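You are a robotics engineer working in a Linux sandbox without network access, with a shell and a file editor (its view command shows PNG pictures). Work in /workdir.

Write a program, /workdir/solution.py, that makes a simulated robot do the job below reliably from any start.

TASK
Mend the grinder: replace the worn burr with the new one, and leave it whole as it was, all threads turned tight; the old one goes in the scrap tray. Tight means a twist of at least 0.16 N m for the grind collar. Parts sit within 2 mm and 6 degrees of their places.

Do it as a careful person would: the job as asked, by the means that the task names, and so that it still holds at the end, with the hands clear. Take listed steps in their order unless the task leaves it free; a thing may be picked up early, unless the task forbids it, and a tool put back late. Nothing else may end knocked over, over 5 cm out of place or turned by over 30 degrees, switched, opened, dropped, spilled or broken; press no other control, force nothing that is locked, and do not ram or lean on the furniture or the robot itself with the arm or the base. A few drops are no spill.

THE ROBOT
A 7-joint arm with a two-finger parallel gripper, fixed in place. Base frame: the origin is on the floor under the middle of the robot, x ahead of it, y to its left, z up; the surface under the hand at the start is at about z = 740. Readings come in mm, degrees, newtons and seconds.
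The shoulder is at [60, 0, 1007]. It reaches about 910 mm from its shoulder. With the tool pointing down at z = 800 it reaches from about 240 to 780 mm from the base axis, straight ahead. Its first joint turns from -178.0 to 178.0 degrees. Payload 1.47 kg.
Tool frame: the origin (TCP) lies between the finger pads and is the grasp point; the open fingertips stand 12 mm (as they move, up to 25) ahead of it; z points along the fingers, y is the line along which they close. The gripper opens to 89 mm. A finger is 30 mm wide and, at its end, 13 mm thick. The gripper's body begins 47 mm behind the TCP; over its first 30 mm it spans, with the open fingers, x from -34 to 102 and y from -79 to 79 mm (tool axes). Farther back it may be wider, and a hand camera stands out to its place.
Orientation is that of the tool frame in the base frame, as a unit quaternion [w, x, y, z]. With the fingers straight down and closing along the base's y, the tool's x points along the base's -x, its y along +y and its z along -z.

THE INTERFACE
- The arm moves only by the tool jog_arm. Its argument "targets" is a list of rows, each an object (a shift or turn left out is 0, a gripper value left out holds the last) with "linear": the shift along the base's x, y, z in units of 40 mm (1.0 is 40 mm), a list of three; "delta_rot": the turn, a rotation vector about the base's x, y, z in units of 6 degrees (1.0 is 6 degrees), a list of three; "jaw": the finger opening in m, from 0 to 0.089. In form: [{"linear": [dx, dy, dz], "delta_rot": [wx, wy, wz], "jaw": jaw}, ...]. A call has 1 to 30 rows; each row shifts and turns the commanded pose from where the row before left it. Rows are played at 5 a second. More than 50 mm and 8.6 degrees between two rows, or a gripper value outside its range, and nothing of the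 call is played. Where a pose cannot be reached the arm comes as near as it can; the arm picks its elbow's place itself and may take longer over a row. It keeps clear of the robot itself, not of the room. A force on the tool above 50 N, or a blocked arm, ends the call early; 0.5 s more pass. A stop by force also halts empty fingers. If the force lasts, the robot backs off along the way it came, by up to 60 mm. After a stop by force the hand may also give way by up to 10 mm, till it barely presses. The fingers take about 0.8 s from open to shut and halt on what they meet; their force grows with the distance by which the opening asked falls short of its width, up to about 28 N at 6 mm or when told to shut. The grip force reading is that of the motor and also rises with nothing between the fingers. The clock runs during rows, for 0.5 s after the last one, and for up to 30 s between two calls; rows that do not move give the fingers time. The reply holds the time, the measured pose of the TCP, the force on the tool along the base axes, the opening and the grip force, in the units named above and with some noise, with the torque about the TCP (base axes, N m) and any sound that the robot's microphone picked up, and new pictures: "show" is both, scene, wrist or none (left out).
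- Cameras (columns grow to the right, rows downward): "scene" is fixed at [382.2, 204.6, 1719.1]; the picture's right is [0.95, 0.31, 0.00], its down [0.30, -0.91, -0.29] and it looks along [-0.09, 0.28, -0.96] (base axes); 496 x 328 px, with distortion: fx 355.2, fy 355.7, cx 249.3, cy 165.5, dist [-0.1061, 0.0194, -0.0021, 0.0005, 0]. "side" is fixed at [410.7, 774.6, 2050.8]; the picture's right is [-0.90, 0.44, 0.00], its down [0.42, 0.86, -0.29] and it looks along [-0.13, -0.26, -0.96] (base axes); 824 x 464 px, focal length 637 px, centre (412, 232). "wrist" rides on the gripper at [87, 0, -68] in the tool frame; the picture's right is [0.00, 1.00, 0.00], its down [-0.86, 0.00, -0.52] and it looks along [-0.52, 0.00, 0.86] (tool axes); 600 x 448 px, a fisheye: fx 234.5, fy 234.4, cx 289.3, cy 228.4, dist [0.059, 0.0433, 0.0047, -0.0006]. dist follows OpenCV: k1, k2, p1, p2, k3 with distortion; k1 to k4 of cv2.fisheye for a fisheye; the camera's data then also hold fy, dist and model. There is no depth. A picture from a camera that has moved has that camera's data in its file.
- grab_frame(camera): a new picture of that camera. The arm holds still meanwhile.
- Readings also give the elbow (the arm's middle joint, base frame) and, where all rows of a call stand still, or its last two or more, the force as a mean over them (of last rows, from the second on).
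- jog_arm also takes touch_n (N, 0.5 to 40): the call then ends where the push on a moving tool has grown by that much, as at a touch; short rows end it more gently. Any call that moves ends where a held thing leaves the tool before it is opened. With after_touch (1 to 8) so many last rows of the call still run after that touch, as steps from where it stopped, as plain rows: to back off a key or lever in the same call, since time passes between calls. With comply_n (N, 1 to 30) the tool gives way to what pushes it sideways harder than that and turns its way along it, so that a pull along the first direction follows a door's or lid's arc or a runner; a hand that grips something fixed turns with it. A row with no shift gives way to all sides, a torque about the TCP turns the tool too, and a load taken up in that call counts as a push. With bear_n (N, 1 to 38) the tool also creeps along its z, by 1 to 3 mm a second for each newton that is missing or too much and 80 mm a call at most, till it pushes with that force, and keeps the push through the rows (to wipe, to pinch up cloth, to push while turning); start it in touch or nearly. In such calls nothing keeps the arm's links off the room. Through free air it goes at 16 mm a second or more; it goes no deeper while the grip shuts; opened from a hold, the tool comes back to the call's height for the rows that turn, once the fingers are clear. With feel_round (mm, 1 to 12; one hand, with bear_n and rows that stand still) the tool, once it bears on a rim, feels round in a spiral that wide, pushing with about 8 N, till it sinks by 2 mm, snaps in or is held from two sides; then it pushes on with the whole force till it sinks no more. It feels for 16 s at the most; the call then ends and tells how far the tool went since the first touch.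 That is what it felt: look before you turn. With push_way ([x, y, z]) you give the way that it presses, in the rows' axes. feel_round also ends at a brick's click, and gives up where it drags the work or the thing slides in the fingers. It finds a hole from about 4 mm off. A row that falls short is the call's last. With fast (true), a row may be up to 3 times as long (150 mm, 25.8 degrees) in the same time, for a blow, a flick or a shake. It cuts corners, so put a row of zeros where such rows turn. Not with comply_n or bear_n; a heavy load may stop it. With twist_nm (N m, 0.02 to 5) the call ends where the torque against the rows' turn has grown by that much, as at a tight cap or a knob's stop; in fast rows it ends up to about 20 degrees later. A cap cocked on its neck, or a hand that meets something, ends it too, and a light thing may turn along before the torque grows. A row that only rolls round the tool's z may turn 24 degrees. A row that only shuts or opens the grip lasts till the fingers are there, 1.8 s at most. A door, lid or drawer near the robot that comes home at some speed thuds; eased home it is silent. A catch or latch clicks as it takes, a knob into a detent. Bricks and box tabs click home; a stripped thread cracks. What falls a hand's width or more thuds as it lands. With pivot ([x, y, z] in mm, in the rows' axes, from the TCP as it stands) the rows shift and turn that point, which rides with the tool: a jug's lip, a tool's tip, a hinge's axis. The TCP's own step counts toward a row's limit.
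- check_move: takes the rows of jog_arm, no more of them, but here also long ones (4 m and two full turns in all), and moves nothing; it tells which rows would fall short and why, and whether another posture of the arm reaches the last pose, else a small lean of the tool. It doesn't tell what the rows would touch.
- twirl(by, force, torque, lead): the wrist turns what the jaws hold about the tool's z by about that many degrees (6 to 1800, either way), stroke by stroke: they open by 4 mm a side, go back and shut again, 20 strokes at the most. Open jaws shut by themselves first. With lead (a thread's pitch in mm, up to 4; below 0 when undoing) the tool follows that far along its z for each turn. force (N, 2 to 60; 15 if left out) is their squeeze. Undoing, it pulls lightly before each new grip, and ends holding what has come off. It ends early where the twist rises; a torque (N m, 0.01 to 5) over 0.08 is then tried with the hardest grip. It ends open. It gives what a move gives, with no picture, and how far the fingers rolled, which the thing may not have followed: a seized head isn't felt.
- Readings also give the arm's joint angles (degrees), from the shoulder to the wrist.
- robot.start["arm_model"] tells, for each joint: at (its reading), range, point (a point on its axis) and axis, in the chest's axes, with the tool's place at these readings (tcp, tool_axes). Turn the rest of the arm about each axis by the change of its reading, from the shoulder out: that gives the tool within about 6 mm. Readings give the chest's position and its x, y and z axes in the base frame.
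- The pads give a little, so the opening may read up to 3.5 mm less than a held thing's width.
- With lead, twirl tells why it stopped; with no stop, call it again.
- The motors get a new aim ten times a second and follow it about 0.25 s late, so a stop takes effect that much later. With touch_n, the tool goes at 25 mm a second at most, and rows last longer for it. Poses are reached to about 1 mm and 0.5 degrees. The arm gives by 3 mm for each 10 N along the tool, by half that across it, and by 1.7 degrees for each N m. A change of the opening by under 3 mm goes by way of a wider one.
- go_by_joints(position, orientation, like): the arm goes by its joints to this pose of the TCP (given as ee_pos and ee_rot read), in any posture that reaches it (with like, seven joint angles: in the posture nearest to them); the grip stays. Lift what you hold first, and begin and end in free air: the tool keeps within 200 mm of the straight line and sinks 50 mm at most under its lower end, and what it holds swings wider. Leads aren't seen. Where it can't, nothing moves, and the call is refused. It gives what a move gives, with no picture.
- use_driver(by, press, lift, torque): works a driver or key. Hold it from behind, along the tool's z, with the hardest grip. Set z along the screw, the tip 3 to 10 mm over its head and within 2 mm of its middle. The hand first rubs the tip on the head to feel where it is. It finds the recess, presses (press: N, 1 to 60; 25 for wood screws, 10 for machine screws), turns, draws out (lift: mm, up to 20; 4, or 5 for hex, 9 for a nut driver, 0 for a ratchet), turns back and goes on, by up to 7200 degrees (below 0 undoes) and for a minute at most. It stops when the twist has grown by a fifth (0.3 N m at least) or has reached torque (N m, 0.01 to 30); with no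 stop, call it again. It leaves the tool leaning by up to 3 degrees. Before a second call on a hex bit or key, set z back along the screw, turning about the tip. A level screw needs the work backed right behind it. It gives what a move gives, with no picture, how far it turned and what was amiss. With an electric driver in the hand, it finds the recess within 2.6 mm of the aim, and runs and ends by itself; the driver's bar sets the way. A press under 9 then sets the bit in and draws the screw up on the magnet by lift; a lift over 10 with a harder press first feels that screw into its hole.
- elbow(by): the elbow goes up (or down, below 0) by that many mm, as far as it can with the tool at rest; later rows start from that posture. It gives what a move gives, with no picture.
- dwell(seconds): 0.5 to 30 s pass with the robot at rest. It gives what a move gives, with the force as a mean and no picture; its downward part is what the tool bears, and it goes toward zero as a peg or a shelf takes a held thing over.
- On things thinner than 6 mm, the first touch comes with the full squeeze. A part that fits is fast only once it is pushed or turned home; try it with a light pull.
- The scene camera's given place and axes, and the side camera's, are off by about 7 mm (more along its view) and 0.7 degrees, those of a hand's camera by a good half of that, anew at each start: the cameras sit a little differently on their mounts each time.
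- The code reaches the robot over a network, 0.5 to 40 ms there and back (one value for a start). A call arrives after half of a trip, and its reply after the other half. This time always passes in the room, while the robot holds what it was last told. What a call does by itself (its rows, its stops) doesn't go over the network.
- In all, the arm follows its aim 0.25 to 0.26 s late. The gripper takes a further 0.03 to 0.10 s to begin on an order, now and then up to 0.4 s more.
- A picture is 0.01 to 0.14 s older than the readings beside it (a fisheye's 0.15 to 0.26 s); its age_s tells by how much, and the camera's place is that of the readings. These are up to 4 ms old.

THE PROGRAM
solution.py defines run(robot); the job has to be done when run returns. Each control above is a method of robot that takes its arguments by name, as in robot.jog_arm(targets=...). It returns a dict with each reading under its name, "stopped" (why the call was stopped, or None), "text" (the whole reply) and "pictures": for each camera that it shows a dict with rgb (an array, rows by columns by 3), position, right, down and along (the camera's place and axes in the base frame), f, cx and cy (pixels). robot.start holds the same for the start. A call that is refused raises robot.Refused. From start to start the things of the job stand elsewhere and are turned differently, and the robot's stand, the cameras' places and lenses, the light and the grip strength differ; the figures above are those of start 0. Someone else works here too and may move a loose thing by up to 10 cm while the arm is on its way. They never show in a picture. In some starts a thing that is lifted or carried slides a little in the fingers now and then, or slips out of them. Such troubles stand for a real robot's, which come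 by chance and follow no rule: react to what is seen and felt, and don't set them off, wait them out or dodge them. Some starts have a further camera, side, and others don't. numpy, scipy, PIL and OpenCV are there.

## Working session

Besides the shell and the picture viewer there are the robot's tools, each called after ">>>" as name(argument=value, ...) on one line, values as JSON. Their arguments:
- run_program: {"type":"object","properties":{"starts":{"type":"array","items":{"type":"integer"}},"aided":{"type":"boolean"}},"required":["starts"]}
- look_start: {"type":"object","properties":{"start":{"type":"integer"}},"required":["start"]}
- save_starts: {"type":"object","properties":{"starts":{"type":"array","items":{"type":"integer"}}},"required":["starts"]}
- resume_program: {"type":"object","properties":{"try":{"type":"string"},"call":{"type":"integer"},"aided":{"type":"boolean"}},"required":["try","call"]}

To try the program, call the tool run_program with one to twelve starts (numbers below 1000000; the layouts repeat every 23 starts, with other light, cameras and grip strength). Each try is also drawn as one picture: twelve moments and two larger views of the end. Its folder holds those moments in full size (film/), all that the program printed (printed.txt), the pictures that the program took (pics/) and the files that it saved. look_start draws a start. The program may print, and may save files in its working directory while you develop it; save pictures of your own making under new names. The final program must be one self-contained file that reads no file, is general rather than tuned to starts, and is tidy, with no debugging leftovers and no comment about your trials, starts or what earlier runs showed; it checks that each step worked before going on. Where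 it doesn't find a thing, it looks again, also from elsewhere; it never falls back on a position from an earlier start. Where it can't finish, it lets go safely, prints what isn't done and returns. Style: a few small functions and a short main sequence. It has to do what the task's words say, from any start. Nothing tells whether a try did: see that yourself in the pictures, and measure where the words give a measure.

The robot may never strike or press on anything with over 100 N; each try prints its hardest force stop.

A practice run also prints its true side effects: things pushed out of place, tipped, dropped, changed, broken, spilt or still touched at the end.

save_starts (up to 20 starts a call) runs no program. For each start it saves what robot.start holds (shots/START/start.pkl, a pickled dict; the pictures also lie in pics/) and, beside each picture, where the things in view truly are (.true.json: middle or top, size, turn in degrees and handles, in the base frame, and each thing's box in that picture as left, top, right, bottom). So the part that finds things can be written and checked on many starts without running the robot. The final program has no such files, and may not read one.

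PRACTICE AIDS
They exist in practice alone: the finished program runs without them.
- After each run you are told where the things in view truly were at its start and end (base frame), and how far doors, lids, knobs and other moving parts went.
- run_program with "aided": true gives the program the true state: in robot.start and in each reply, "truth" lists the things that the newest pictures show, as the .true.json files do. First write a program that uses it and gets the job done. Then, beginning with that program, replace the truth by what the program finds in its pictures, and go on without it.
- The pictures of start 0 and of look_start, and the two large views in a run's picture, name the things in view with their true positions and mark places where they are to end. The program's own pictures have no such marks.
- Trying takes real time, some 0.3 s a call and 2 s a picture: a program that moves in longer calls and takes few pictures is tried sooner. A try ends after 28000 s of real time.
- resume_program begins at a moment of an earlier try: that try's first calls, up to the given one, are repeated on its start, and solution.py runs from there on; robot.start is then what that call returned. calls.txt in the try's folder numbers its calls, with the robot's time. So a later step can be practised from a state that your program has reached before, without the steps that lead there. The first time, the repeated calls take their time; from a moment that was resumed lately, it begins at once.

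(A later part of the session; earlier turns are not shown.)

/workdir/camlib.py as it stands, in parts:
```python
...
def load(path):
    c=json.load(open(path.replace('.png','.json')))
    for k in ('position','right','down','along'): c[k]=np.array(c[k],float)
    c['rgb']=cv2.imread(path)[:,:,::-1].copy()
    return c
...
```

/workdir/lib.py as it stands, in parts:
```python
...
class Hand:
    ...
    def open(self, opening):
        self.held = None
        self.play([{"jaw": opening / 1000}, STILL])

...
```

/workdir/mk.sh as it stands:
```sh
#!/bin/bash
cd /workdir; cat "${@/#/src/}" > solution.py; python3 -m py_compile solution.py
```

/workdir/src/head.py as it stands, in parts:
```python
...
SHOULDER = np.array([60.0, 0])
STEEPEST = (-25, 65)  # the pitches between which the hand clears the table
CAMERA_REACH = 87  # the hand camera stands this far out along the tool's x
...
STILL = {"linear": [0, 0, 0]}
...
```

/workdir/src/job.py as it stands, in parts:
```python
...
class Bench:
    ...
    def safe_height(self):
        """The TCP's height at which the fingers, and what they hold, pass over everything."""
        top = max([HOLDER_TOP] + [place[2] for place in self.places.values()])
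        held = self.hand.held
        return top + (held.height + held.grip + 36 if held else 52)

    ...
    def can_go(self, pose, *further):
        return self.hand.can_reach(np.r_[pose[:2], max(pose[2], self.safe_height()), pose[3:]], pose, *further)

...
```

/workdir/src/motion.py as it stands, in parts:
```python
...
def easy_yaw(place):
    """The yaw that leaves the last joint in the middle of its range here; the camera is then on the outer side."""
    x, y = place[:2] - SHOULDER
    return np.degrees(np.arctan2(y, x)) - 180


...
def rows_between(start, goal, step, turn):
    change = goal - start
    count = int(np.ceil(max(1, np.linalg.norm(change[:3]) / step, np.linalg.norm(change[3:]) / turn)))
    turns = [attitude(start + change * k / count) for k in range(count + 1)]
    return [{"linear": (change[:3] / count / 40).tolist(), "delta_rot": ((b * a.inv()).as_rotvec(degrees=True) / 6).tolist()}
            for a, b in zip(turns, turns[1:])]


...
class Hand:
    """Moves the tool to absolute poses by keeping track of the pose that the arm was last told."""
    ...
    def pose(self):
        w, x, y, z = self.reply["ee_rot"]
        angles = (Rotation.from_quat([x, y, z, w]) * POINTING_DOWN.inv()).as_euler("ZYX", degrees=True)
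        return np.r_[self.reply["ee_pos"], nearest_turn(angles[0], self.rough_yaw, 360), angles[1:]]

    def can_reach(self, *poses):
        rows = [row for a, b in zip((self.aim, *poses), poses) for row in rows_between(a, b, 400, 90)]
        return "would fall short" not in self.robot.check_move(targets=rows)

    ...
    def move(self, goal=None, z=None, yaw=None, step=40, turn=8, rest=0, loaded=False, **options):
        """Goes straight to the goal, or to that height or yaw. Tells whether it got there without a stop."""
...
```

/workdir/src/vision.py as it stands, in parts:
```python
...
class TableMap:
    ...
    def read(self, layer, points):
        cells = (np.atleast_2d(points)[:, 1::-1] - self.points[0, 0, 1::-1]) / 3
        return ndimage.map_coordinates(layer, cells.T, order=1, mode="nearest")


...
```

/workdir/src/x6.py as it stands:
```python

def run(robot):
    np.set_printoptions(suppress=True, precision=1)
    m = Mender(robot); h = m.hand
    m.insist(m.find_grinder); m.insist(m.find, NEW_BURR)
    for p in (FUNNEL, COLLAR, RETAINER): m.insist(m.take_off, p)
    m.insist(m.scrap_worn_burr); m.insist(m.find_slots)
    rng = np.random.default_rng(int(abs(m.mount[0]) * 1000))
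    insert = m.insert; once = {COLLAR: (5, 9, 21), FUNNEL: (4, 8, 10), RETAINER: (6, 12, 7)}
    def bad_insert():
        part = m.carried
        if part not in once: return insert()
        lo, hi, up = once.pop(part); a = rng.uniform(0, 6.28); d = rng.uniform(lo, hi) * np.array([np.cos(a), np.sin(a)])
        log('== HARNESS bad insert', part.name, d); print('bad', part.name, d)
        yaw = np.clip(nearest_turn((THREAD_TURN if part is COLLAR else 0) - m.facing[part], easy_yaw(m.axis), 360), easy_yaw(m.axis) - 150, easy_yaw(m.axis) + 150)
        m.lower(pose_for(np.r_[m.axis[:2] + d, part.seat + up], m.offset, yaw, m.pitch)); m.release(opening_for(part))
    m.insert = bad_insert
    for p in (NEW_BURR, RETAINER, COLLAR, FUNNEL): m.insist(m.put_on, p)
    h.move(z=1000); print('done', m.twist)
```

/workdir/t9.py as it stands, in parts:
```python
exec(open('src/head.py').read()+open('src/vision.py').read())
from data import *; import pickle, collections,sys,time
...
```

View /workdir/runs/036_start34/film.png

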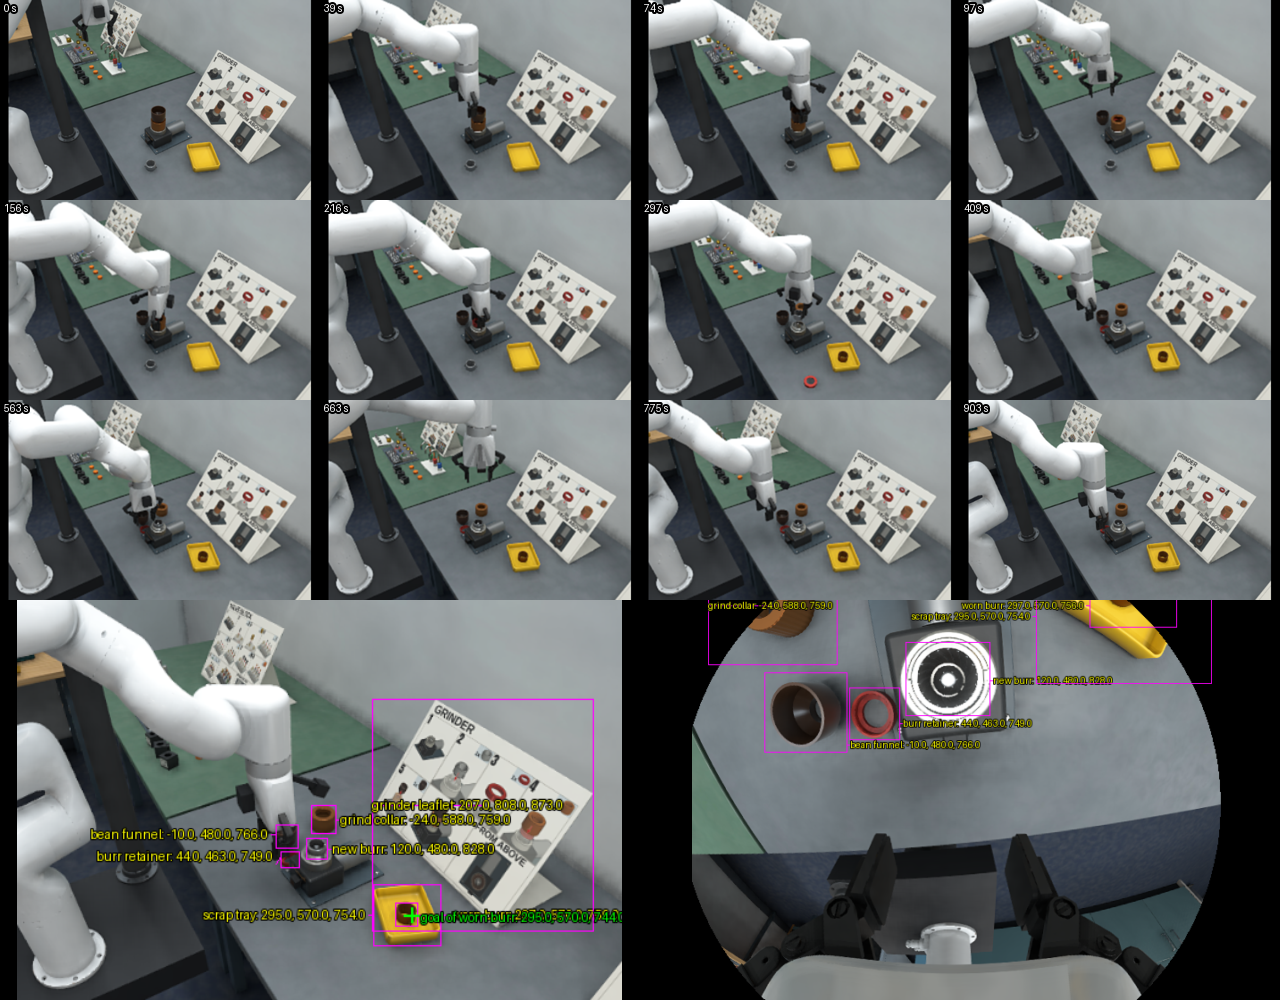

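```bash
cd /workdir; sed -n 440,480p runs/034_start35/log.txt | cut -c1-260; grep -n -i "block\|near" runs/036_start34/calls.txt runs/034_start35/calls.txt | head; sed -n 1,5p runs/036_start34/calls.txt | cut -c1-200; grep -n " 44[01]\.[0-9]" runs/036_start34/calls.txt | cut -c1-200| head;  grep -n " 43[5-9]\.[0-9]" runs/036_start34/calls.txt | cut -c1-200| head
```

```text
#344 grab_frame n=0 {'camera': 'wrist'}
   .. cross_sight burr retainer [170.5 481.3 844. ] -> [170.5 481.3 844. ]
== found burr retainer [170.5 481.3 844. ] err (array([0.5, 0.3, 0. ]), 'yaw', 0.0, 'tilt', 0, 'call', 344) facing -0.4 pose [-102.9    0. ]
>> put_on grind collar 
>> find grind collar 
#345 check_move n=2 
#346 jog_arm n=7  t=375.4 p=[17.9, 376.6, 896.1] a=[-83.7, -0.1, 0.1] j7=19.4 F=[0.4, 0.0, 0.1] T=[0.02, 0.01, -0.04] w=65.4 
#347 jog_arm n=2  t=376.3 p=[17.9, 377.0, 896.2] a=[-83.7, -0.2, -0.0] j7=19.3 F=[0.17, -0.08, 0.11] T=[0.02, -0.01, -0.03] w=65.4 
#348 grab_frame n=0 {'camera': 'wrist'}
   .. find_face grind collar [  8.4 462.3 779. ] 130 -> [  8.4 462.4 777.8]
#349 check_move n=2 
#350 jog_arm n=2  t=377.8 p=[17.9, 377.0, 896.2] a=[-83.7, -0.2, -0.0] j7=19.3 F=[0.21, -0.28, 0.17] T=[-0.02, 0.0, 0.01] w=75.9 
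#351 jog_arm n=3  t=379.1 p=[7.8, 464.5, 895.6] a=[-77.9, -0.3, 0.1] j7=-17.8 F=[-0.3, 0.4, 0.4] T=[0.02, -0.03, 0.02] w=75.9 
#352 jog_arm n=3  t=380.1 p=[6.9, 463.3, 881.2] a=[-77.8, -0.5, 0.1] j7=-18.5 F=[0.5, 0.1, 0.3] T=[0.03, -0.01, 0.0] w=75.9 stopped in row 3: the arm was blocked (arm near the robot's 
#353 jog_arm n=2  t=381.1 p=[6.6, 463.4, 881.7] a=[-77.8, -0.5, 0.1] j7=-18.4 F=[0.16, -0.05, 0.08] T=[-0.02, 0.04, 0.02] w=75.9 
#354 grab_frame n=0 {'camera': 'wrist'}
   .. cross_sight grind collar [  8.4 462.4 779. ] -> [  8.4 462.4 779. ]
== found grind collar [  8.4 462.4 779. ] err (array([0.4, 0.4, 0. ]), 'yaw', 42.0, 'tilt', 0, 'call', 354) facing 1120.0 pose [-77.9   0. ]
>> lift grind collar 
#355 jog_arm n=22 {'touch_n': 6} t=381.8 p=[6.6, 463.4, 881.6] a=[-77.8, -0.5, 0.1] j7=-18.4 F=[0.7, 0.0, 0.5] T=[-0.05, 0.02, -0.01] w=75.9 stopped in row 1: the arm was blocked (arm near the robot's 
!! TROUBLE in lift grind collar : something is in the way of the grind collar
>> let_go  
#356 jog_arm n=2  t=382.9 p=[6.6, 463.4, 881.6] a=[-77.8, -0.5, 0.1] j7=-18.4 F=[-0.27, -0.02, -0.1] T=[-0.01, -0.05, -0.02] w=87.5 
#357 jog_arm n=2 {'touch_n': 15} t=384.1 p=[6.4, 464.8, 896.9] a=[-77.8, -0.3, 0.1] j7=-16.7 F=[-0.8, -0.2, -0.5] T=[-0.05, 0.04, 0.0] w=87.5 
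#358 jog_arm n=1  t=384.8 p=[6.1, 463.9, 896.3] a=[-77.8, -0.1, -0.1] j7=-16.7 F=[-0.2, 0.2, 0.2] T=[0.01, 0.02, -0.02] w=87.5 
>> put_on grind collar 
>> find grind collar 
#359 check_move n=2 
#360 jog_arm n=3  t=386.0 p=[16.6, 374.4, 894.6] a=[-83.4, 0.2, 0.0] j7=20.2 F=[1.0, -0.1, 0.1] T=[0.03, 0.04, 0.04] w=87.5 
#361 jog_arm n=2  t=386.9 p=[16.5, 374.8, 895.6] a=[-83.4, -0.2, 0.1] j7=20.0 F=[-0.27, -0.16, -0.05] T=[0.0, 0.05, 0.0] w=87.5 
#362 grab_frame n=0 {'camera': 'wrist'}
   .. find_face grind collar [  8.4 462.4 779. ] 130 -> [  8.6 462.6 777.7]
#363 check_move n=2 
#364 jog_arm n=2  t=388.4 p=[16.5, 374.8, 895.5] a=[-83.9, -0.2, 0.1] j7=20.5 F=[-0.1, 0.03, 0.08] T=[0.02, -0.01, 0.0] w=76.0 
#365 jog_arm n=9  t=390.9 p=[9.6, 462.4, 895.2] a=[-18.1, -0.1, -0.1] j7=-44.0 F=[0.3, 0.0, -0.7] T=[-0.08, 0.02, 0.0] w=76.0 
#366 jog_arm n=3  t=392.0 p=[9.3, 461.2, 843.9] a=[-17.9, 0.0, 0.1] j7=-40.3 F=[-0.5, 1.0, -0.6] T=[0.04, 0.0, 0.01] w=76.0 
#367 jog_arm n=1 {'touch_n': 6} t=393.8 p=[9.1, 460.4, 814.1] a=[-17.9, 0.0, 0.1] j7=-37.6 F=[0.4, 0.4, -0.1] T=[0.01, 0.0, 0.03] w=76.0 
#368 jog_arm n=2  t=394.7 p=[9.2, 460.5, 814.4] a=[-17.9, 0.0, 0.2] j7=-37.6 F=[-0.02, -0.24, 0.25] T=[0.01, 0.0, 0.0] w=76.0 
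#369 grab_frame n=0 {'camera': 'wrist'}
   .. cross_sight grind collar [  8.6 462.6 779. ] -> [  8.6 462.6 779. ]
== found grind collar [  8.6 462.6 779. ] err (array([0.6, 0.6, 0. ]), 'yaw', 42.0, 'tilt', 0, 'call', 369) facing 1120.0 pose [-17.9   0. ]
1 0.3 s check_move
2 3.5 s jog_arm
3 4.4 s jog_arm
4 4.4 s grab_frame
5 4.6 s check_move
419:419 441.2 s jog_arm
415:415 435.4 s jog_arm
416:416 436.3 s jog_arm
417:417 436.3 s grab_frame
418:418 436.5 s check_move
```

```bash
cd /workdir; cat > src/x7.py <<'E'

def run(robot):
    np.set_printoptions(suppress=True, precision=1)
    class R:
        start = robot.grab_frame(camera='wrist') if 0 else robot.jog_arm(targets=[STILL])
        jog_arm = robot.jog_arm; check_move = robot.check_move
    h = Hand(R)
    def show(tag): print(tag, h.pose, h.reply['joint angles'], h.reply['elbow'], h.reply['stopped'])
    show('start')
    goal = np.array([-190, 405, 893, -57.5, 0, 0.])
    print(robot.check_move(targets=rows_between(h.aim, goal, 400, 90)))
    print(robot.check_move(targets=rows_between(h.aim, goal, 30, 8)))
    s = h.aim
    for k in range(1, 7):
        h.move(s + (goal - s) * k / 6, step=30); show(k)
    print(h.reply['text'])
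    for g in ([8, 462, 896, -78, 0, 0], [8, 462, 800, -78, 0, 0], [8, 462, 896, -78, 0, 0], [18, 377, 896, -83, 0, 0], [8, 462, 896, -78, 0, 0], [8, 462, 800, -78, 0, 0]):
        h.move(np.array(g, float), step=30); show(g)
    robot.grab_frame(camera='scene')
E
./mk.sh head.py vision.py motion.py job.py x7.py
```

```text
(no output)
```

>>> resume_program(try="036_start34", call=417)

```text
start 34: the program ran to its end; ended at 453 s after 16 calls; force stops 0; side effects: none; picture: runs/037_start34/film.png
truly, at the start (base frame, mm): new burr middle [225.0, 383.0, 752.0], turned 51.0 degrees; bean funnel middle [120.0, 480.0, 873.0], turned 0.0 degrees; grind collar middle [120.0, 480.0, 837.0], turned 0.0 degrees; worn burr middle [120.0, 480.0, 828.0], turned 0.0 degrees; scrap tray top [295.0, 570.0, 744.0], turned 156.0 degrees
truly, at the end (base frame, mm): new burr middle [120.0, 480.0, 828.0], turned 0.0 degrees; burr retainer middle [106.0, 475.0, 836.0], turned -10.0 degrees; bean funnel middle [7.0, 501.0, 770.0], turned 76.0 degrees; grind collar middle [-23.0, 588.0, 759.0], turned 41.0 degrees; worn burr middle [297.0, 570.0, 756.0], turned -15.0 degrees; scrap tray top [295.0, 570.0, 744.0], turned 156.0 degrees; scrap tray middle [295.0, 570.0, 754.0], turned 156.0 degrees; grinder leaflet middle [207.0, 808.0, 873.0], turned -3.0 degrees
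start [ 284.4  631.7  893.  -109.7   -0.2    0.1] [69.9, 45.6, 1.1, 62.8, -1.0, 71.8, 0.6] [143.2, 232.8, 1174.9] None
{'stopped': None, 'text': 'every row is in reach', 'every row is in reach': '', 'pictures': {}}
{'stopped': None, 'text': 'every row is in reach', 'every row is in reach': '', 'pictures': {}}
1 [ 208.2  595.6  893.2 -101.1    0.     0.3] [73.0, 31.6, 4.1, 85.9, -2.7, 62.5, -1.1] [114.1, 189.9, 1230.1] None
2 [126.3 556.8 893.7 -92.3   0.    0.2] [76.0, 21.4, 8.3, 101.6, -3.7, 57.3, -2.1] [91.4, 150.2, 1257.9] None
3 [ 47.4 518.7 892.  -83.7  -0.    0.2] [79.3, 14.1, 13.0, 112.5, -4.1, 53.8, -2.0] [71.6, 121.0, 1279.4] None
4 [-30.7 480.4 890.3 -74.7  -0.    0.2] [83.1, 9.1, 18.3, 119.7, -3.9, 51.7, -1.7] [55.4, 94.2, 1289.2] None
5 [-109.3  442.3  891.3  -65.8    0.1    0.2] [87.4, 6.4, 24.1, 123.1, -3.6, 51.0, -0.5] [41.2, 80.2, 1292.3] None
6 [-191.   403.8  891.5  -57.2   -0.1   -0.1] [70.9, 10.1, 52.6, 122.4, -10.2, 51.9, 6.6] [48.2, 90.6, 1287.5] None
clock: 444.6
ee_pos: [-191.0, 403.8, 891.5]
ee_rot: [0.0, 0.479, 0.878, -0.001]
ft_force: [-1.2, -0.1, -0.3]
torque: [0.01, -0.02, 0.02]
width: 64.9
grip_force: 0.0
joint angles: [70.9, 10.1, 52.6, 122.4, -10.2, 51.9, 6.6]
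elbow: [48.2, 90.6, 1287.5]
joints allow a turn about the tool's z of: [0.0, -210.0]
the forearm leant on something, up to 4 N
chest position: [0.0, -0.0, 1007.1]
chest axes: [[1.0, 0.0, 0.0], [0.0, 1.0, 0.0], [0.0, 0.0, 1.0]]
[8, 462, 896, -78, 0, 0] [  7.9 464.  897.4 -77.7   0.1  -0.4] [55.0, 5.6, 42.0, 124.1, -4.3, 51.8, -2.8] [68.0, 73.1, 1295.6] None
[8, 462, 800, -78, 0, 0] [  8.  463.3 801.4 -77.7   0.1  -0.2] [58.9, 18.3, 37.4, 128.6, -17.6, 38.0, 6.5] [104.8, 129.0, 1274.1] None
[8, 462, 896, -78, 0, 0] [  6.4 462.1 898.4 -77.7   0.2  -0.1] [54.1, 5.0, 43.1, 124.5, -4.1, 51.7, -2.7] [65.3, 73.8, 1295.5] None
[18, 377, 896, -83, 0, 0] [ 17.5 378.7 897.9 -82.9   0.1  -0.1] [54.8, -15.3, 40.6, 141.2, 12.8, 51.1, -10.8] [10.4, -11.2, 1301.2] None
[8, 462, 896, -78, 0, 0] [  7.8 462.4 894.6 -78.2  -0.2  -0.1] [52.6, 6.1, 44.7, 124.3, -5.3, 51.7, -1.4] [74.8, 78.1, 1292.0] None
[8, 462, 800, -78, 0, 0] [  9.5 461.4 800.2 -78.2  -0.2  -0.1] [57.0, 18.8, 39.4, 128.7, -19.1, 38.4, 8.2] [104.9, 129.7, 1269.6] None
```

```bash
cd /workdir; grep -n "leant on\|hardest press" runs/*/log.txt | cut -c1-200 | head -20; grep -n "leant on" -B1 runs/*/log.txt | grep jog_arm | cut -c1-200 | head; ls runs/037_start34/film runs/037_start34/pics | head -30; python3 - <<'E'
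import pickle
s=pickle.load(open('shots/0/start.pkl','rb'))
print(s.keys()); print(s['arm_model']); print(s['text'])
E
```

```text
runs/025_start54/log.txt:1021:      | the wrist leant on something, up to 41 N
runs/025_start54/log.txt:1022:      | hardest press of base, trunk or arm so far: 41 N
runs/025_start54/log.txt:1025:      | the wrist leant on something, up to 44 N
runs/025_start54/log.txt:1026:      | hardest press of base, trunk or arm so far: 41 N
runs/025_start54/log.txt:1028:      | the wrist leant on something, up to 39 N
runs/025_start54/log.txt:1029:      | hardest press of base, trunk or arm so far: 41 N
runs/025_start54/log.txt:1031:      | hardest press of base, trunk or arm so far: 41 N
runs/025_start54/log.txt:1034:      | hardest press of base, trunk or arm so far: 41 N
runs/025_start54/log.txt:1036:      | hardest press of base, trunk or arm so far: 41 N
runs/025_start54/log.txt:1042:      | hardest press of base, trunk or arm so far: 41 N
runs/025_start54/log.txt:1044:      | hardest press of base, trunk or arm so far: 41 N
runs/025_start54/log.txt:1048:      | hardest press of base, trunk or arm so far: 41 N
runs/025_start54/log.txt:1050:      | hardest press of base, trunk or arm so far: 41 N
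runs/025_start54/log.txt:1054:      | hardest press of base, trunk or arm so far: 41 N
runs/025_start54/log.txt:1056:      | hardest press of base, trunk or arm so far: 41 N
runs/025_start54/log.txt:1060:      | hardest press of base, trunk or arm so far: 41 N
runs/025_start54/log.txt:1062:      | hardest press of base, trunk or arm so far: 41 N
runs/025_start54/log.txt:1067:      | hardest press of base, trunk or arm so far: 41 N
runs/025_start54/log.txt:1069:      | hardest press of base, trunk or arm so far: 41 N
runs/025_start54/log.txt:1074:      | hardest press of base, trunk or arm so far: 41 N
runs/025_start54/log.txt-1020-#767 jog_arm n=12 {'touch_n': 3} t=827.8 p=[464.2, 457.1, 771.4] a=[154.8, 65.2, -3.4] j7=108.7 F=[1.1, -0.4, -2.0] T=[0.02, 0.03, -0.01] w=37.1 
runs/025_start54/log.txt-1024-#768 jog_arm n=2  t=828.9 p=[464.5, 456.9, 771.1] a=[155.1, 65.3, -3.0] j7=108.6 F=[-0.04, 0.09, -0.28] T=[0.01, -0.01, 0.0] w=48.6 
runs/025_start54/log.txt-1027-#769 jog_arm n=13 {'touch_n': 15} t=834.4 p=[459.9, 452.0, 878.6] a=[157.6, 64.9, -0.2] j7=100.5 F=[0.9, -0.4, 0.3] T=[0.0, -0.02, 0.0] w=48.6 
runs/025_start54/log.txt-1310-#917 jog_arm n=12 {'touch_n': 3} t=1002.8 p=[460.8, 470.4, 772.7] a=[154.6, 65.0, -3.8] j7=102.9 F=[0.2, 0.3, -1.2] T=[0.01, 0.01, 0.03] w=37.2 
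runs/025_start54/log.txt-1314-#918 jog_arm n=2  t=1003.9 p=[460.7, 472.1, 772.4] a=[154.8, 64.9, -3.9] j7=102.8 F=[0.07, -0.13, -0.12] T=[0.02, 0.01, -0.03] w=46.7 
runs/025_start54/log.txt-1317-#919 jog_arm n=16  t=1007.8 p=[483.8, 449.5, 775.8] a=[157.7, -25.0, -0.0] j7=44.1 F=[0.0, -0.9, -0.2] T=[0.01, 0.01, 0.03] w=46.7 
runs/025_start54/log.txt-1328-#924 jog_arm n=12 {'touch_n': 3} t=1018.4 p=[466.0, 464.7, 770.6] a=[154.6, 65.0, -3.3] j7=105.2 F=[0.5, 0.6, -1.4] T=[-0.01, 0.0, 0.03] w=37.1 
runs/025_start54/log.txt-1332-#925 jog_arm n=2  t=1019.5 p=[466.0, 465.2, 770.3] a=[155.0, 65.0, -3.0] j7=105.0 F=[-0.07, 0.21, -0.2] T=[0.01, -0.02, 0.0] w=48.9 
runs/025_start54/log.txt-1335-#926 jog_arm n=13 {'touch_n': 15} t=1025.0 p=[463.0, 458.5, 879.0] a=[157.9, 64.8, 0.4] j7=96.7 F=[0.7, 0.4, 0.3] T=[-0.01, 0.01, 0.02] w=48.9 
runs/025_start54/log.txt-1624-#1077 jog_arm n=3  t=1195.7 p=[473.7, 460.7, 769.7] a=[156.3, 65.2, -0.6] j7=103.5 F=[-0.06, 0.03, 0.01] T=[0.03, 0.02, 0.02] w=37.0 
runs/037_start34/film:
00_0s.png
01_27s.png
02_52s.png
03_74s.png
04_97s.png
05_131s.png
06_165s.png
07_207s.png
08_258s.png
09_319s.png
10_399s.png
11_453s.png

runs/037_start34/pics:
459_wrist.json
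459_wrist.png
476_scene.json
476_scene.png
dict_keys(['stopped', 'text', 'clock', 'ee_pos', 'ee_rot', 'ft_force', 'torque', 'width', 'grip_force', 'joint angles', 'elbow', 'chest position', 'chest axes', 'pictures', 'arm_model'])
{'at': [81.02, 4.84, 0.48, 84.77, -0.04, 90.38, -98.47], 'range': [[-175.0, 175.0], [-116.0, 118.0], [-175.0, 175.0], [-3.0, 181.0], [-175.0, 175.0], [-95.0, 178.0], [-175.0, 175.0]], 'point': [[60.0, 0.0, 0.0], [60.0, 0.0, 0.0], [63.9, 24.4, 292.0], [71.6, 76.2, 287.5], [122.2, 414.4, 367.4], [122.2, 414.4, 367.4], [133.4, 489.5, 270.4]], 'axis': [[0.0, 0.0, 1.0], [-0.9877, 0.1561, 0.0], [0.0132, 0.0834, 0.9964], [-0.989, 0.1478, 0.0007], [0.1478, 0.989, 0.0068], [-0.989, 0.1478, -0.0001], [0.0001, 0.0001, -1.0]], 'slides': [False, False, False, False, False, False, False], 'tcp': [133.5, 489.6, 120.6], 'tool_axes': [[-1.0, 0.0005, -0.0001], [0.0005, 1.0, 0.0001], [0.0001, 0.0001, -1.0]]}
clock: 0.0
ee_pos: [133.7, 489.2, 1127.7]
ee_rot: [0.0, 0.001, 1.0, 0.0]
ft_force: [0.0, -0.6, -0.2]
torque: [-0.01, 0.03, 0.02]
width: 88.8
grip_force: 0.0
joint angles: [81.0, 4.8, 0.5, 84.8, 0.0, 90.4, -98.5]
elbow: [72.5, 73.7, 1294.6]
chest position: [0.1, 0.1, 1007.1]
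chest axes: [[1.0, -0.0004, 0.0], [0.0004, 1.0, 0.0], [0.0, 0.0, 1.0]]
```

View /workdir/runs/037_start34/film.png

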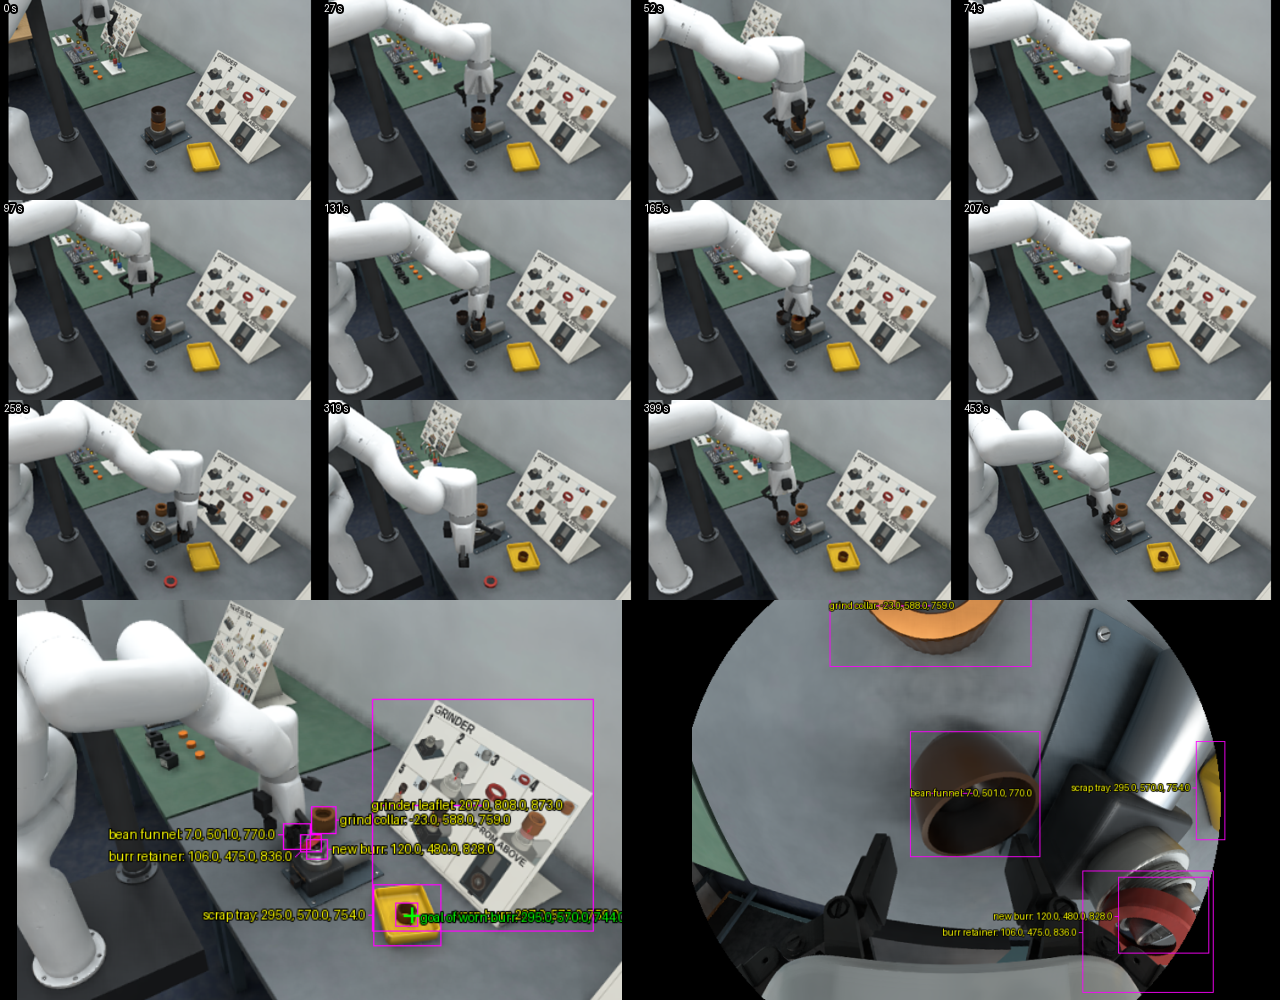

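```bash
cd /workdir; python3 - <<'E'
from PIL import Image, ImageDraw
import glob
ds=sorted(glob.glob('runs/034_*'))
W=Image.new('RGB',(1600,810))
for i,d in enumerate(ds):
    im=Image.open(sorted(glob.glob(d+'/film/*'))[3]).convert('RGB'); im=im.resize((400,270)); ImageDraw.Draw(im).text((5,5),d[5:],fill='yellow'); W.paste(im,(i%4*400,i//4*270))
W.save('v/masts.png')
E
```

```text
(no output)
```

View /workdir/v/masts.png

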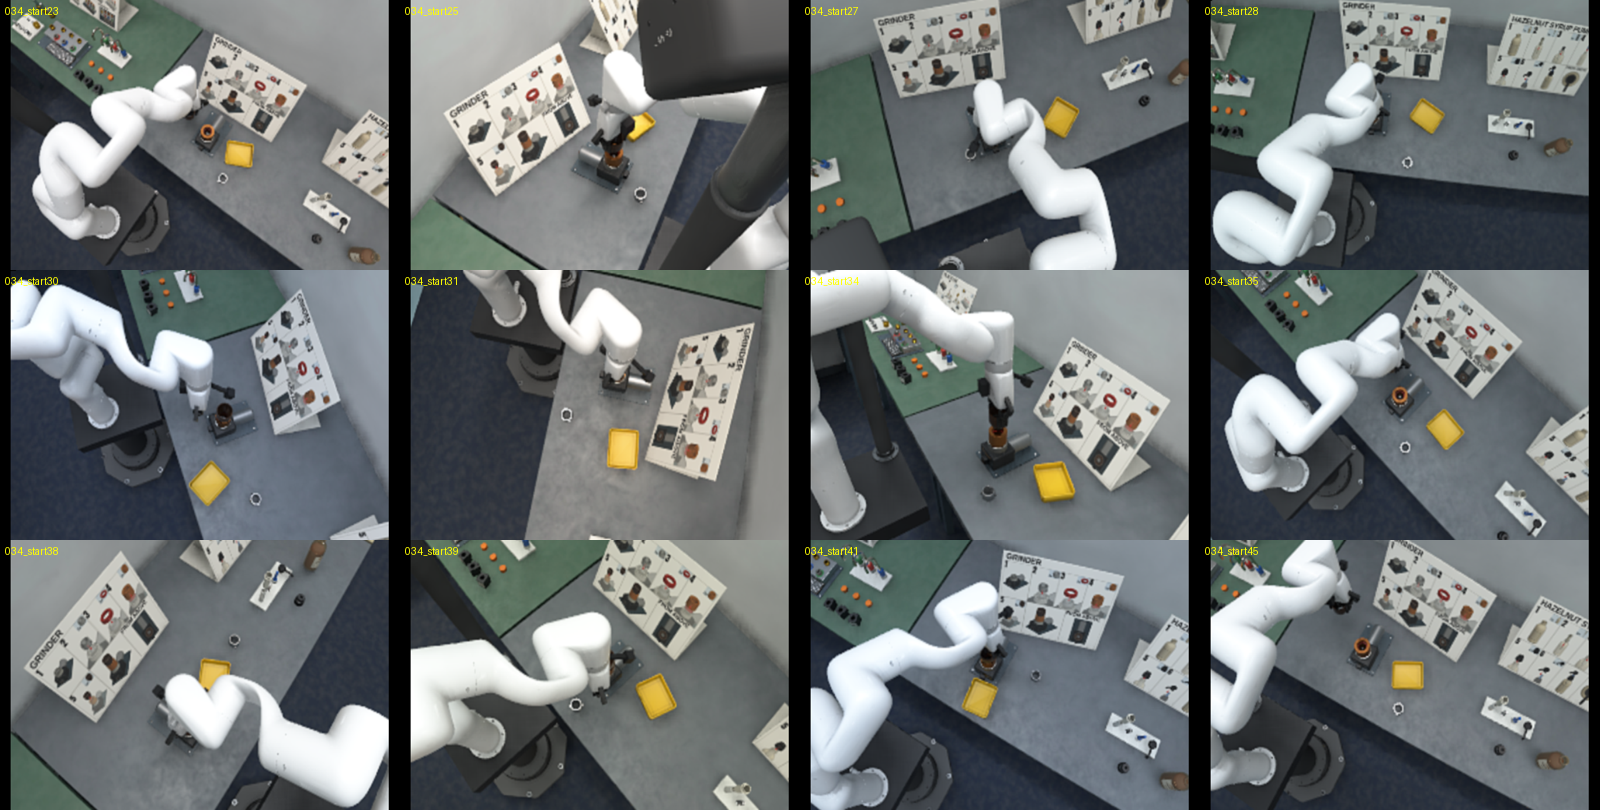

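```bash
cd /workdir; python3 - <<'E'
p='src/job.py'; s=open(p).read()
def rep(a,b):
    global s
    assert s.count(a)==1,(a,s.count(a))
    s=s.replace(a,b)
rep('''        return self.hand.can_reach(np.r_[pose[:2], max(pose[2], self.safe_height()), pose[3:]], pose, *further)''',
'''        over = np.r_[pose[:2], max(pose[2], self.safe_height()), pose[3:]]
        return easy_yaw(pose) + 180 < MAST_BEARING and self.hand.can_reach(over, pose, *further)''')
open(p,'w').write(s)
p='src/head.py'; s=open(p).read()
rep('''STEEPEST =''','''MAST_BEARING = 115  # beyond this bearing from the shoulder the forearm meets the robot's own mast
STEEPEST =''')
open(p,'w').write(s)
E
sed -i "s/\[:60\]}/[:110]}/" src/dbg.py
./mk.sh head.py vision.py motion.py job.py x6.py ins.py dbg.py
```

```text
(no output)
```

>>> run_program(starts=[23,27,34,38,41,30], aided=true)

```text
start 23: the program ran to its end; ended at 966 s after 983 calls; force stops 0; side effects: none; picture: runs/038_start23/film.png
truly, at the start (base frame, mm): new burr middle [371.0, 433.0, 752.0], turned -114.0 degrees; bean funnel middle [220.0, 530.0, 873.0], turned 0.0 degrees; grind collar middle [220.0, 530.0, 837.0], turned 0.0 degrees; worn burr middle [220.0, 530.0, 828.0], turned 0.0 degrees; scrap tray top [375.0, 561.0, 744.0], turned 26.0 degrees; valve coil middle [-372.0, 418.0, 758.0], turned 20.0 degrees
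truly, at the end (base frame, mm): new burr middle [220.0, 529.0, 828.0], turned 0.0 degrees; burr retainer middle [219.0, 529.0, 838.0], turned -1.0 degrees; bean funnel middle [94.0, 567.0, 766.0], turned 60.0 degrees; grind collar middle [6.0, 620.0, 759.0], turned 25.0 degrees; worn burr middle [375.0, 561.0, 756.0], turned 17.0 degrees; scrap tray top [375.0, 561.0, 744.0], turned 26.0 degrees; scrap tray middle [375.0, 561.0, 754.0], turned 26.0 degrees; grinder leaflet middle [257.0, 782.0, 873.0], turned 2.0 degrees
bad burr retainer [-0.7 -6.8]
Trying again, as the burr retainer does not sit right.
Trying again, as the burr retainer slipped out of the fingers.
Trying again, as the burr retainer slipped out of the fingers.
Trying again, as the burr retainer slipped out of the fingers.
Trying again, as the burr retainer slipped out of the fingers.
CRASH e(hand.move(pose, z=max(height, pose[2]), step=30), "the hand's way is blocked or out of reach")
            ~~~~~~~~~^^^^^^^^^^^^^^^^^^^^^^^^^^^^^^^^^^^^^^^
  File "solution.py", line 1034, in move
    r = move0(self, goal, **k)
  File "solution.py", line 434, in move
    raise Trouble(f"the {part.name} slipped out of the fingers")
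<run_path>.Trouble: the burr retainer slipped out of the fingers

start 27: the program ran to its end; ended at 617 s after 553 calls; force stops 0; side effects: none; picture: runs/038_start27/film.png
truly, at the start (base frame, mm): new burr middle [79.0, 500.0, 752.0], turned 54.0 degrees; bean funnel middle [170.0, 530.0, 873.0], turned 0.0 degrees; grind collar middle [170.0, 530.0, 837.0], turned 0.0 degrees; worn burr middle [170.0, 530.0, 828.0], turned 0.0 degrees; scrap tray top [438.0, 511.0, 744.0], turned -142.0 degrees
truly, at the end (base frame, mm): new burr middle [171.0, 530.0, 828.0], turned 1.0 degrees; burr retainer middle [170.0, 530.0, 838.0], turned -91.0 degrees; bean funnel middle [170.0, 529.0, 873.0], turned -10.0 degrees; grind collar middle [170.0, 530.0, 838.0], turned 1.0 degrees; worn burr middle [438.0, 510.0, 756.0], turned 20.0 degrees; scrap tray top [438.0, 511.0, 744.0], turned -142.0 degrees; scrap tray middle [438.0, 511.0, 754.0], turned -142.0 degrees; grinder leaflet middle [105.0, 857.0, 873.0], turned -9.0 degrees
bad burr retainer [10.8 -4.2]
Trying again, as the burr retainer does not sit right.
bad grind collar [ 6.1 -1.4]
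bad bean funnel [-5.9 -2.1]
done 0.28

start 34: the program ran to its end; ended at 1196 s after 1138 calls; force stops 0; side effects: none; picture: runs/038_start34/film.png
truly, at the start (base frame, mm): new burr middle [225.0, 383.0, 752.0], turned 51.0 degrees; bean funnel middle [120.0, 480.0, 873.0], turned 0.0 degrees; grind collar middle [120.0, 480.0, 837.0], turned 0.0 degrees; worn burr middle [120.0, 480.0, 828.0], turned 0.0 degrees; scrap tray top [295.0, 570.0, 744.0], turned 156.0 degrees
truly, at the end (base frame, mm): new burr middle [120.0, 481.0, 828.0], turned 0.0 degrees; burr retainer middle [120.0, 481.0, 838.0], turned -91.0 degrees; bean funnel middle [120.0, 480.0, 873.0], turned -3.0 degrees; grind collar middle [120.0, 480.0, 838.0], turned 7.0 degrees; worn burr middle [297.0, 570.0, 756.0], turned -15.0 degrees; scrap tray top [295.0, 570.0, 744.0], turned 156.0 degrees; scrap tray middle [295.0, 570.0, 754.0], turned 156.0 degrees; grinder leaflet middle [207.0, 808.0, 873.0], turned -3.0 degrees
bad burr retainer [-8.5  1.4]
Trying again, as the burr retainer does not sit right.
bad grind collar [-2.5  5.5]
Trying again, as the grind collar does not sit right.
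Trying again, as the hand's way is blocked or out of reach.
bad bean funnel [-0.   4.7]
done 0.29

start 38: the program ran to its end; ended at 1141 s after 1091 calls; force stops 0; side effects: none; picture: runs/038_start38/film.png
truly, at the start (base frame, mm): new burr middle [401.0, 575.0, 752.0], turned -135.0 degrees; burr retainer middle [70.0, 530.0, 838.0], turned 0.0 degrees; bean funnel middle [70.0, 530.0, 873.0], turned 0.0 degrees; grind collar middle [70.0, 530.0, 837.0], turned 0.0 degrees; worn burr middle [70.0, 530.0, 828.0], turned 0.0 degrees; scrap tray top [249.0, 558.0, 744.0], turned 28.0 degrees
truly, at the end (base frame, mm): new burr middle [70.0, 531.0, 828.0], turned 180.0 degrees; burr retainer middle [70.0, 530.0, 838.0], turned -9.0 degrees; bean funnel middle [70.0, 530.0, 873.0], turned 2.0 degrees; grind collar middle [70.0, 530.0, 838.0], turned 12.0 degrees; worn burr middle [249.0, 558.0, 756.0], turned -3.0 degrees; scrap tray top [249.0, 558.0, 744.0], turned 28.0 degrees; scrap tray middle [249.0, 558.0, 754.0], turned 28.0 degrees; grinder leaflet middle [111.0, 899.0, 873.0], turned 2.0 degrees
bad burr retainer [-7.1 -3.1]
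Trying again, as the burr retainer does not sit right.
Trying again, as something is under the burr retainer.
bad grind collar [-2.3  5.6]
Trying again, as the grind collar does not sit right.
bad bean funnel [ 5.7 -1.7]
done 0.29

start 41: the program ran to its end; ended at 809 s after 788 calls; force stops 0; side effects: none; picture: runs/038_start41/film.png
truly, at the start (base frame, mm): new burr middle [396.0, 640.0, 752.0], turned -17.0 degrees; bean funnel middle [220.0, 580.0, 873.0], turned 0.0 degrees; grind collar middle [220.0, 580.0, 837.0], turned 0.0 degrees; worn burr middle [220.0, 580.0, 828.0], turned 0.0 degrees; scrap tray top [250.0, 462.0, 744.0], turned -83.0 degrees
truly, at the end (base frame, mm): new burr middle [220.0, 580.0, 828.0], turned 0.0 degrees; bean funnel middle [220.0, 580.0, 873.0], turned 1.0 degrees; grind collar middle [220.0, 580.0, 838.0], turned 9.0 degrees; worn burr middle [248.0, 462.0, 756.0], turned -67.0 degrees; scrap tray top [250.0, 462.0, 744.0], turned -83.0 degrees; scrap tray middle [250.0, 462.0, 754.0], turned -83.0 degrees; grinder leaflet middle [334.0, 882.0, 873.0], turned 17.0 degrees
bad burr retainer [ 8.2 -2.5]
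Trying again, as the burr retainer does not sit right.
Trying again, as something is under the burr retainer.
bad grind collar [ 2.4 -6.1]
bad bean funnel [-3.2 -2.9]
done 0.31

start 30: the program ran to its end; ended at 831 s after 766 calls; force stops 0; side effects: none; picture: runs/038_start30/film.png
truly, at the start (base frame, mm): new burr middle [553.0, 450.0, 752.0], turned 13.0 degrees; bean funnel middle [270.0, 430.0, 873.0], turned 0.0 degrees; grind collar middle [270.0, 430.0, 837.0], turned 0.0 degrees; worn burr middle [270.0, 430.0, 828.0], turned 0.0 degrees; scrap tray top [446.0, 313.0, 744.0], turned -65.0 degrees; scrap tray middle [446.0, 313.0, 754.0], turned -65.0 degrees; grinder leaflet middle [183.0, 745.0, 873.0], turned -11.0 degrees
truly, at the end (base frame, mm): new burr middle [271.0, 430.0, 828.0], turned -1.0 degrees; burr retainer middle [271.0, 431.0, 838.0], turned 11.0 degrees; bean funnel middle [271.0, 430.0, 873.0], turned -1.0 degrees; grind collar middle [270.0, 430.0, 838.0], turned -8.0 degrees; worn burr middle [447.0, 312.0, 756.0], turned -26.0 degrees; scrap tray top [446.0, 313.0, 744.0], turned -65.0 degrees; scrap tray middle [446.0, 313.0, 754.0], turned -65.0 degrees; grinder leaflet middle [183.0, 745.0, 873.0], turned -11.0 degrees
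bad burr retainer [-1.4  9. ]
Trying again, as the burr retainer does not sit right.
Trying again, as something is under the burr retainer.
bad grind collar [5.3 3.4]
bad bean funnel [ 3.2 -3. ]
done 0.29
```

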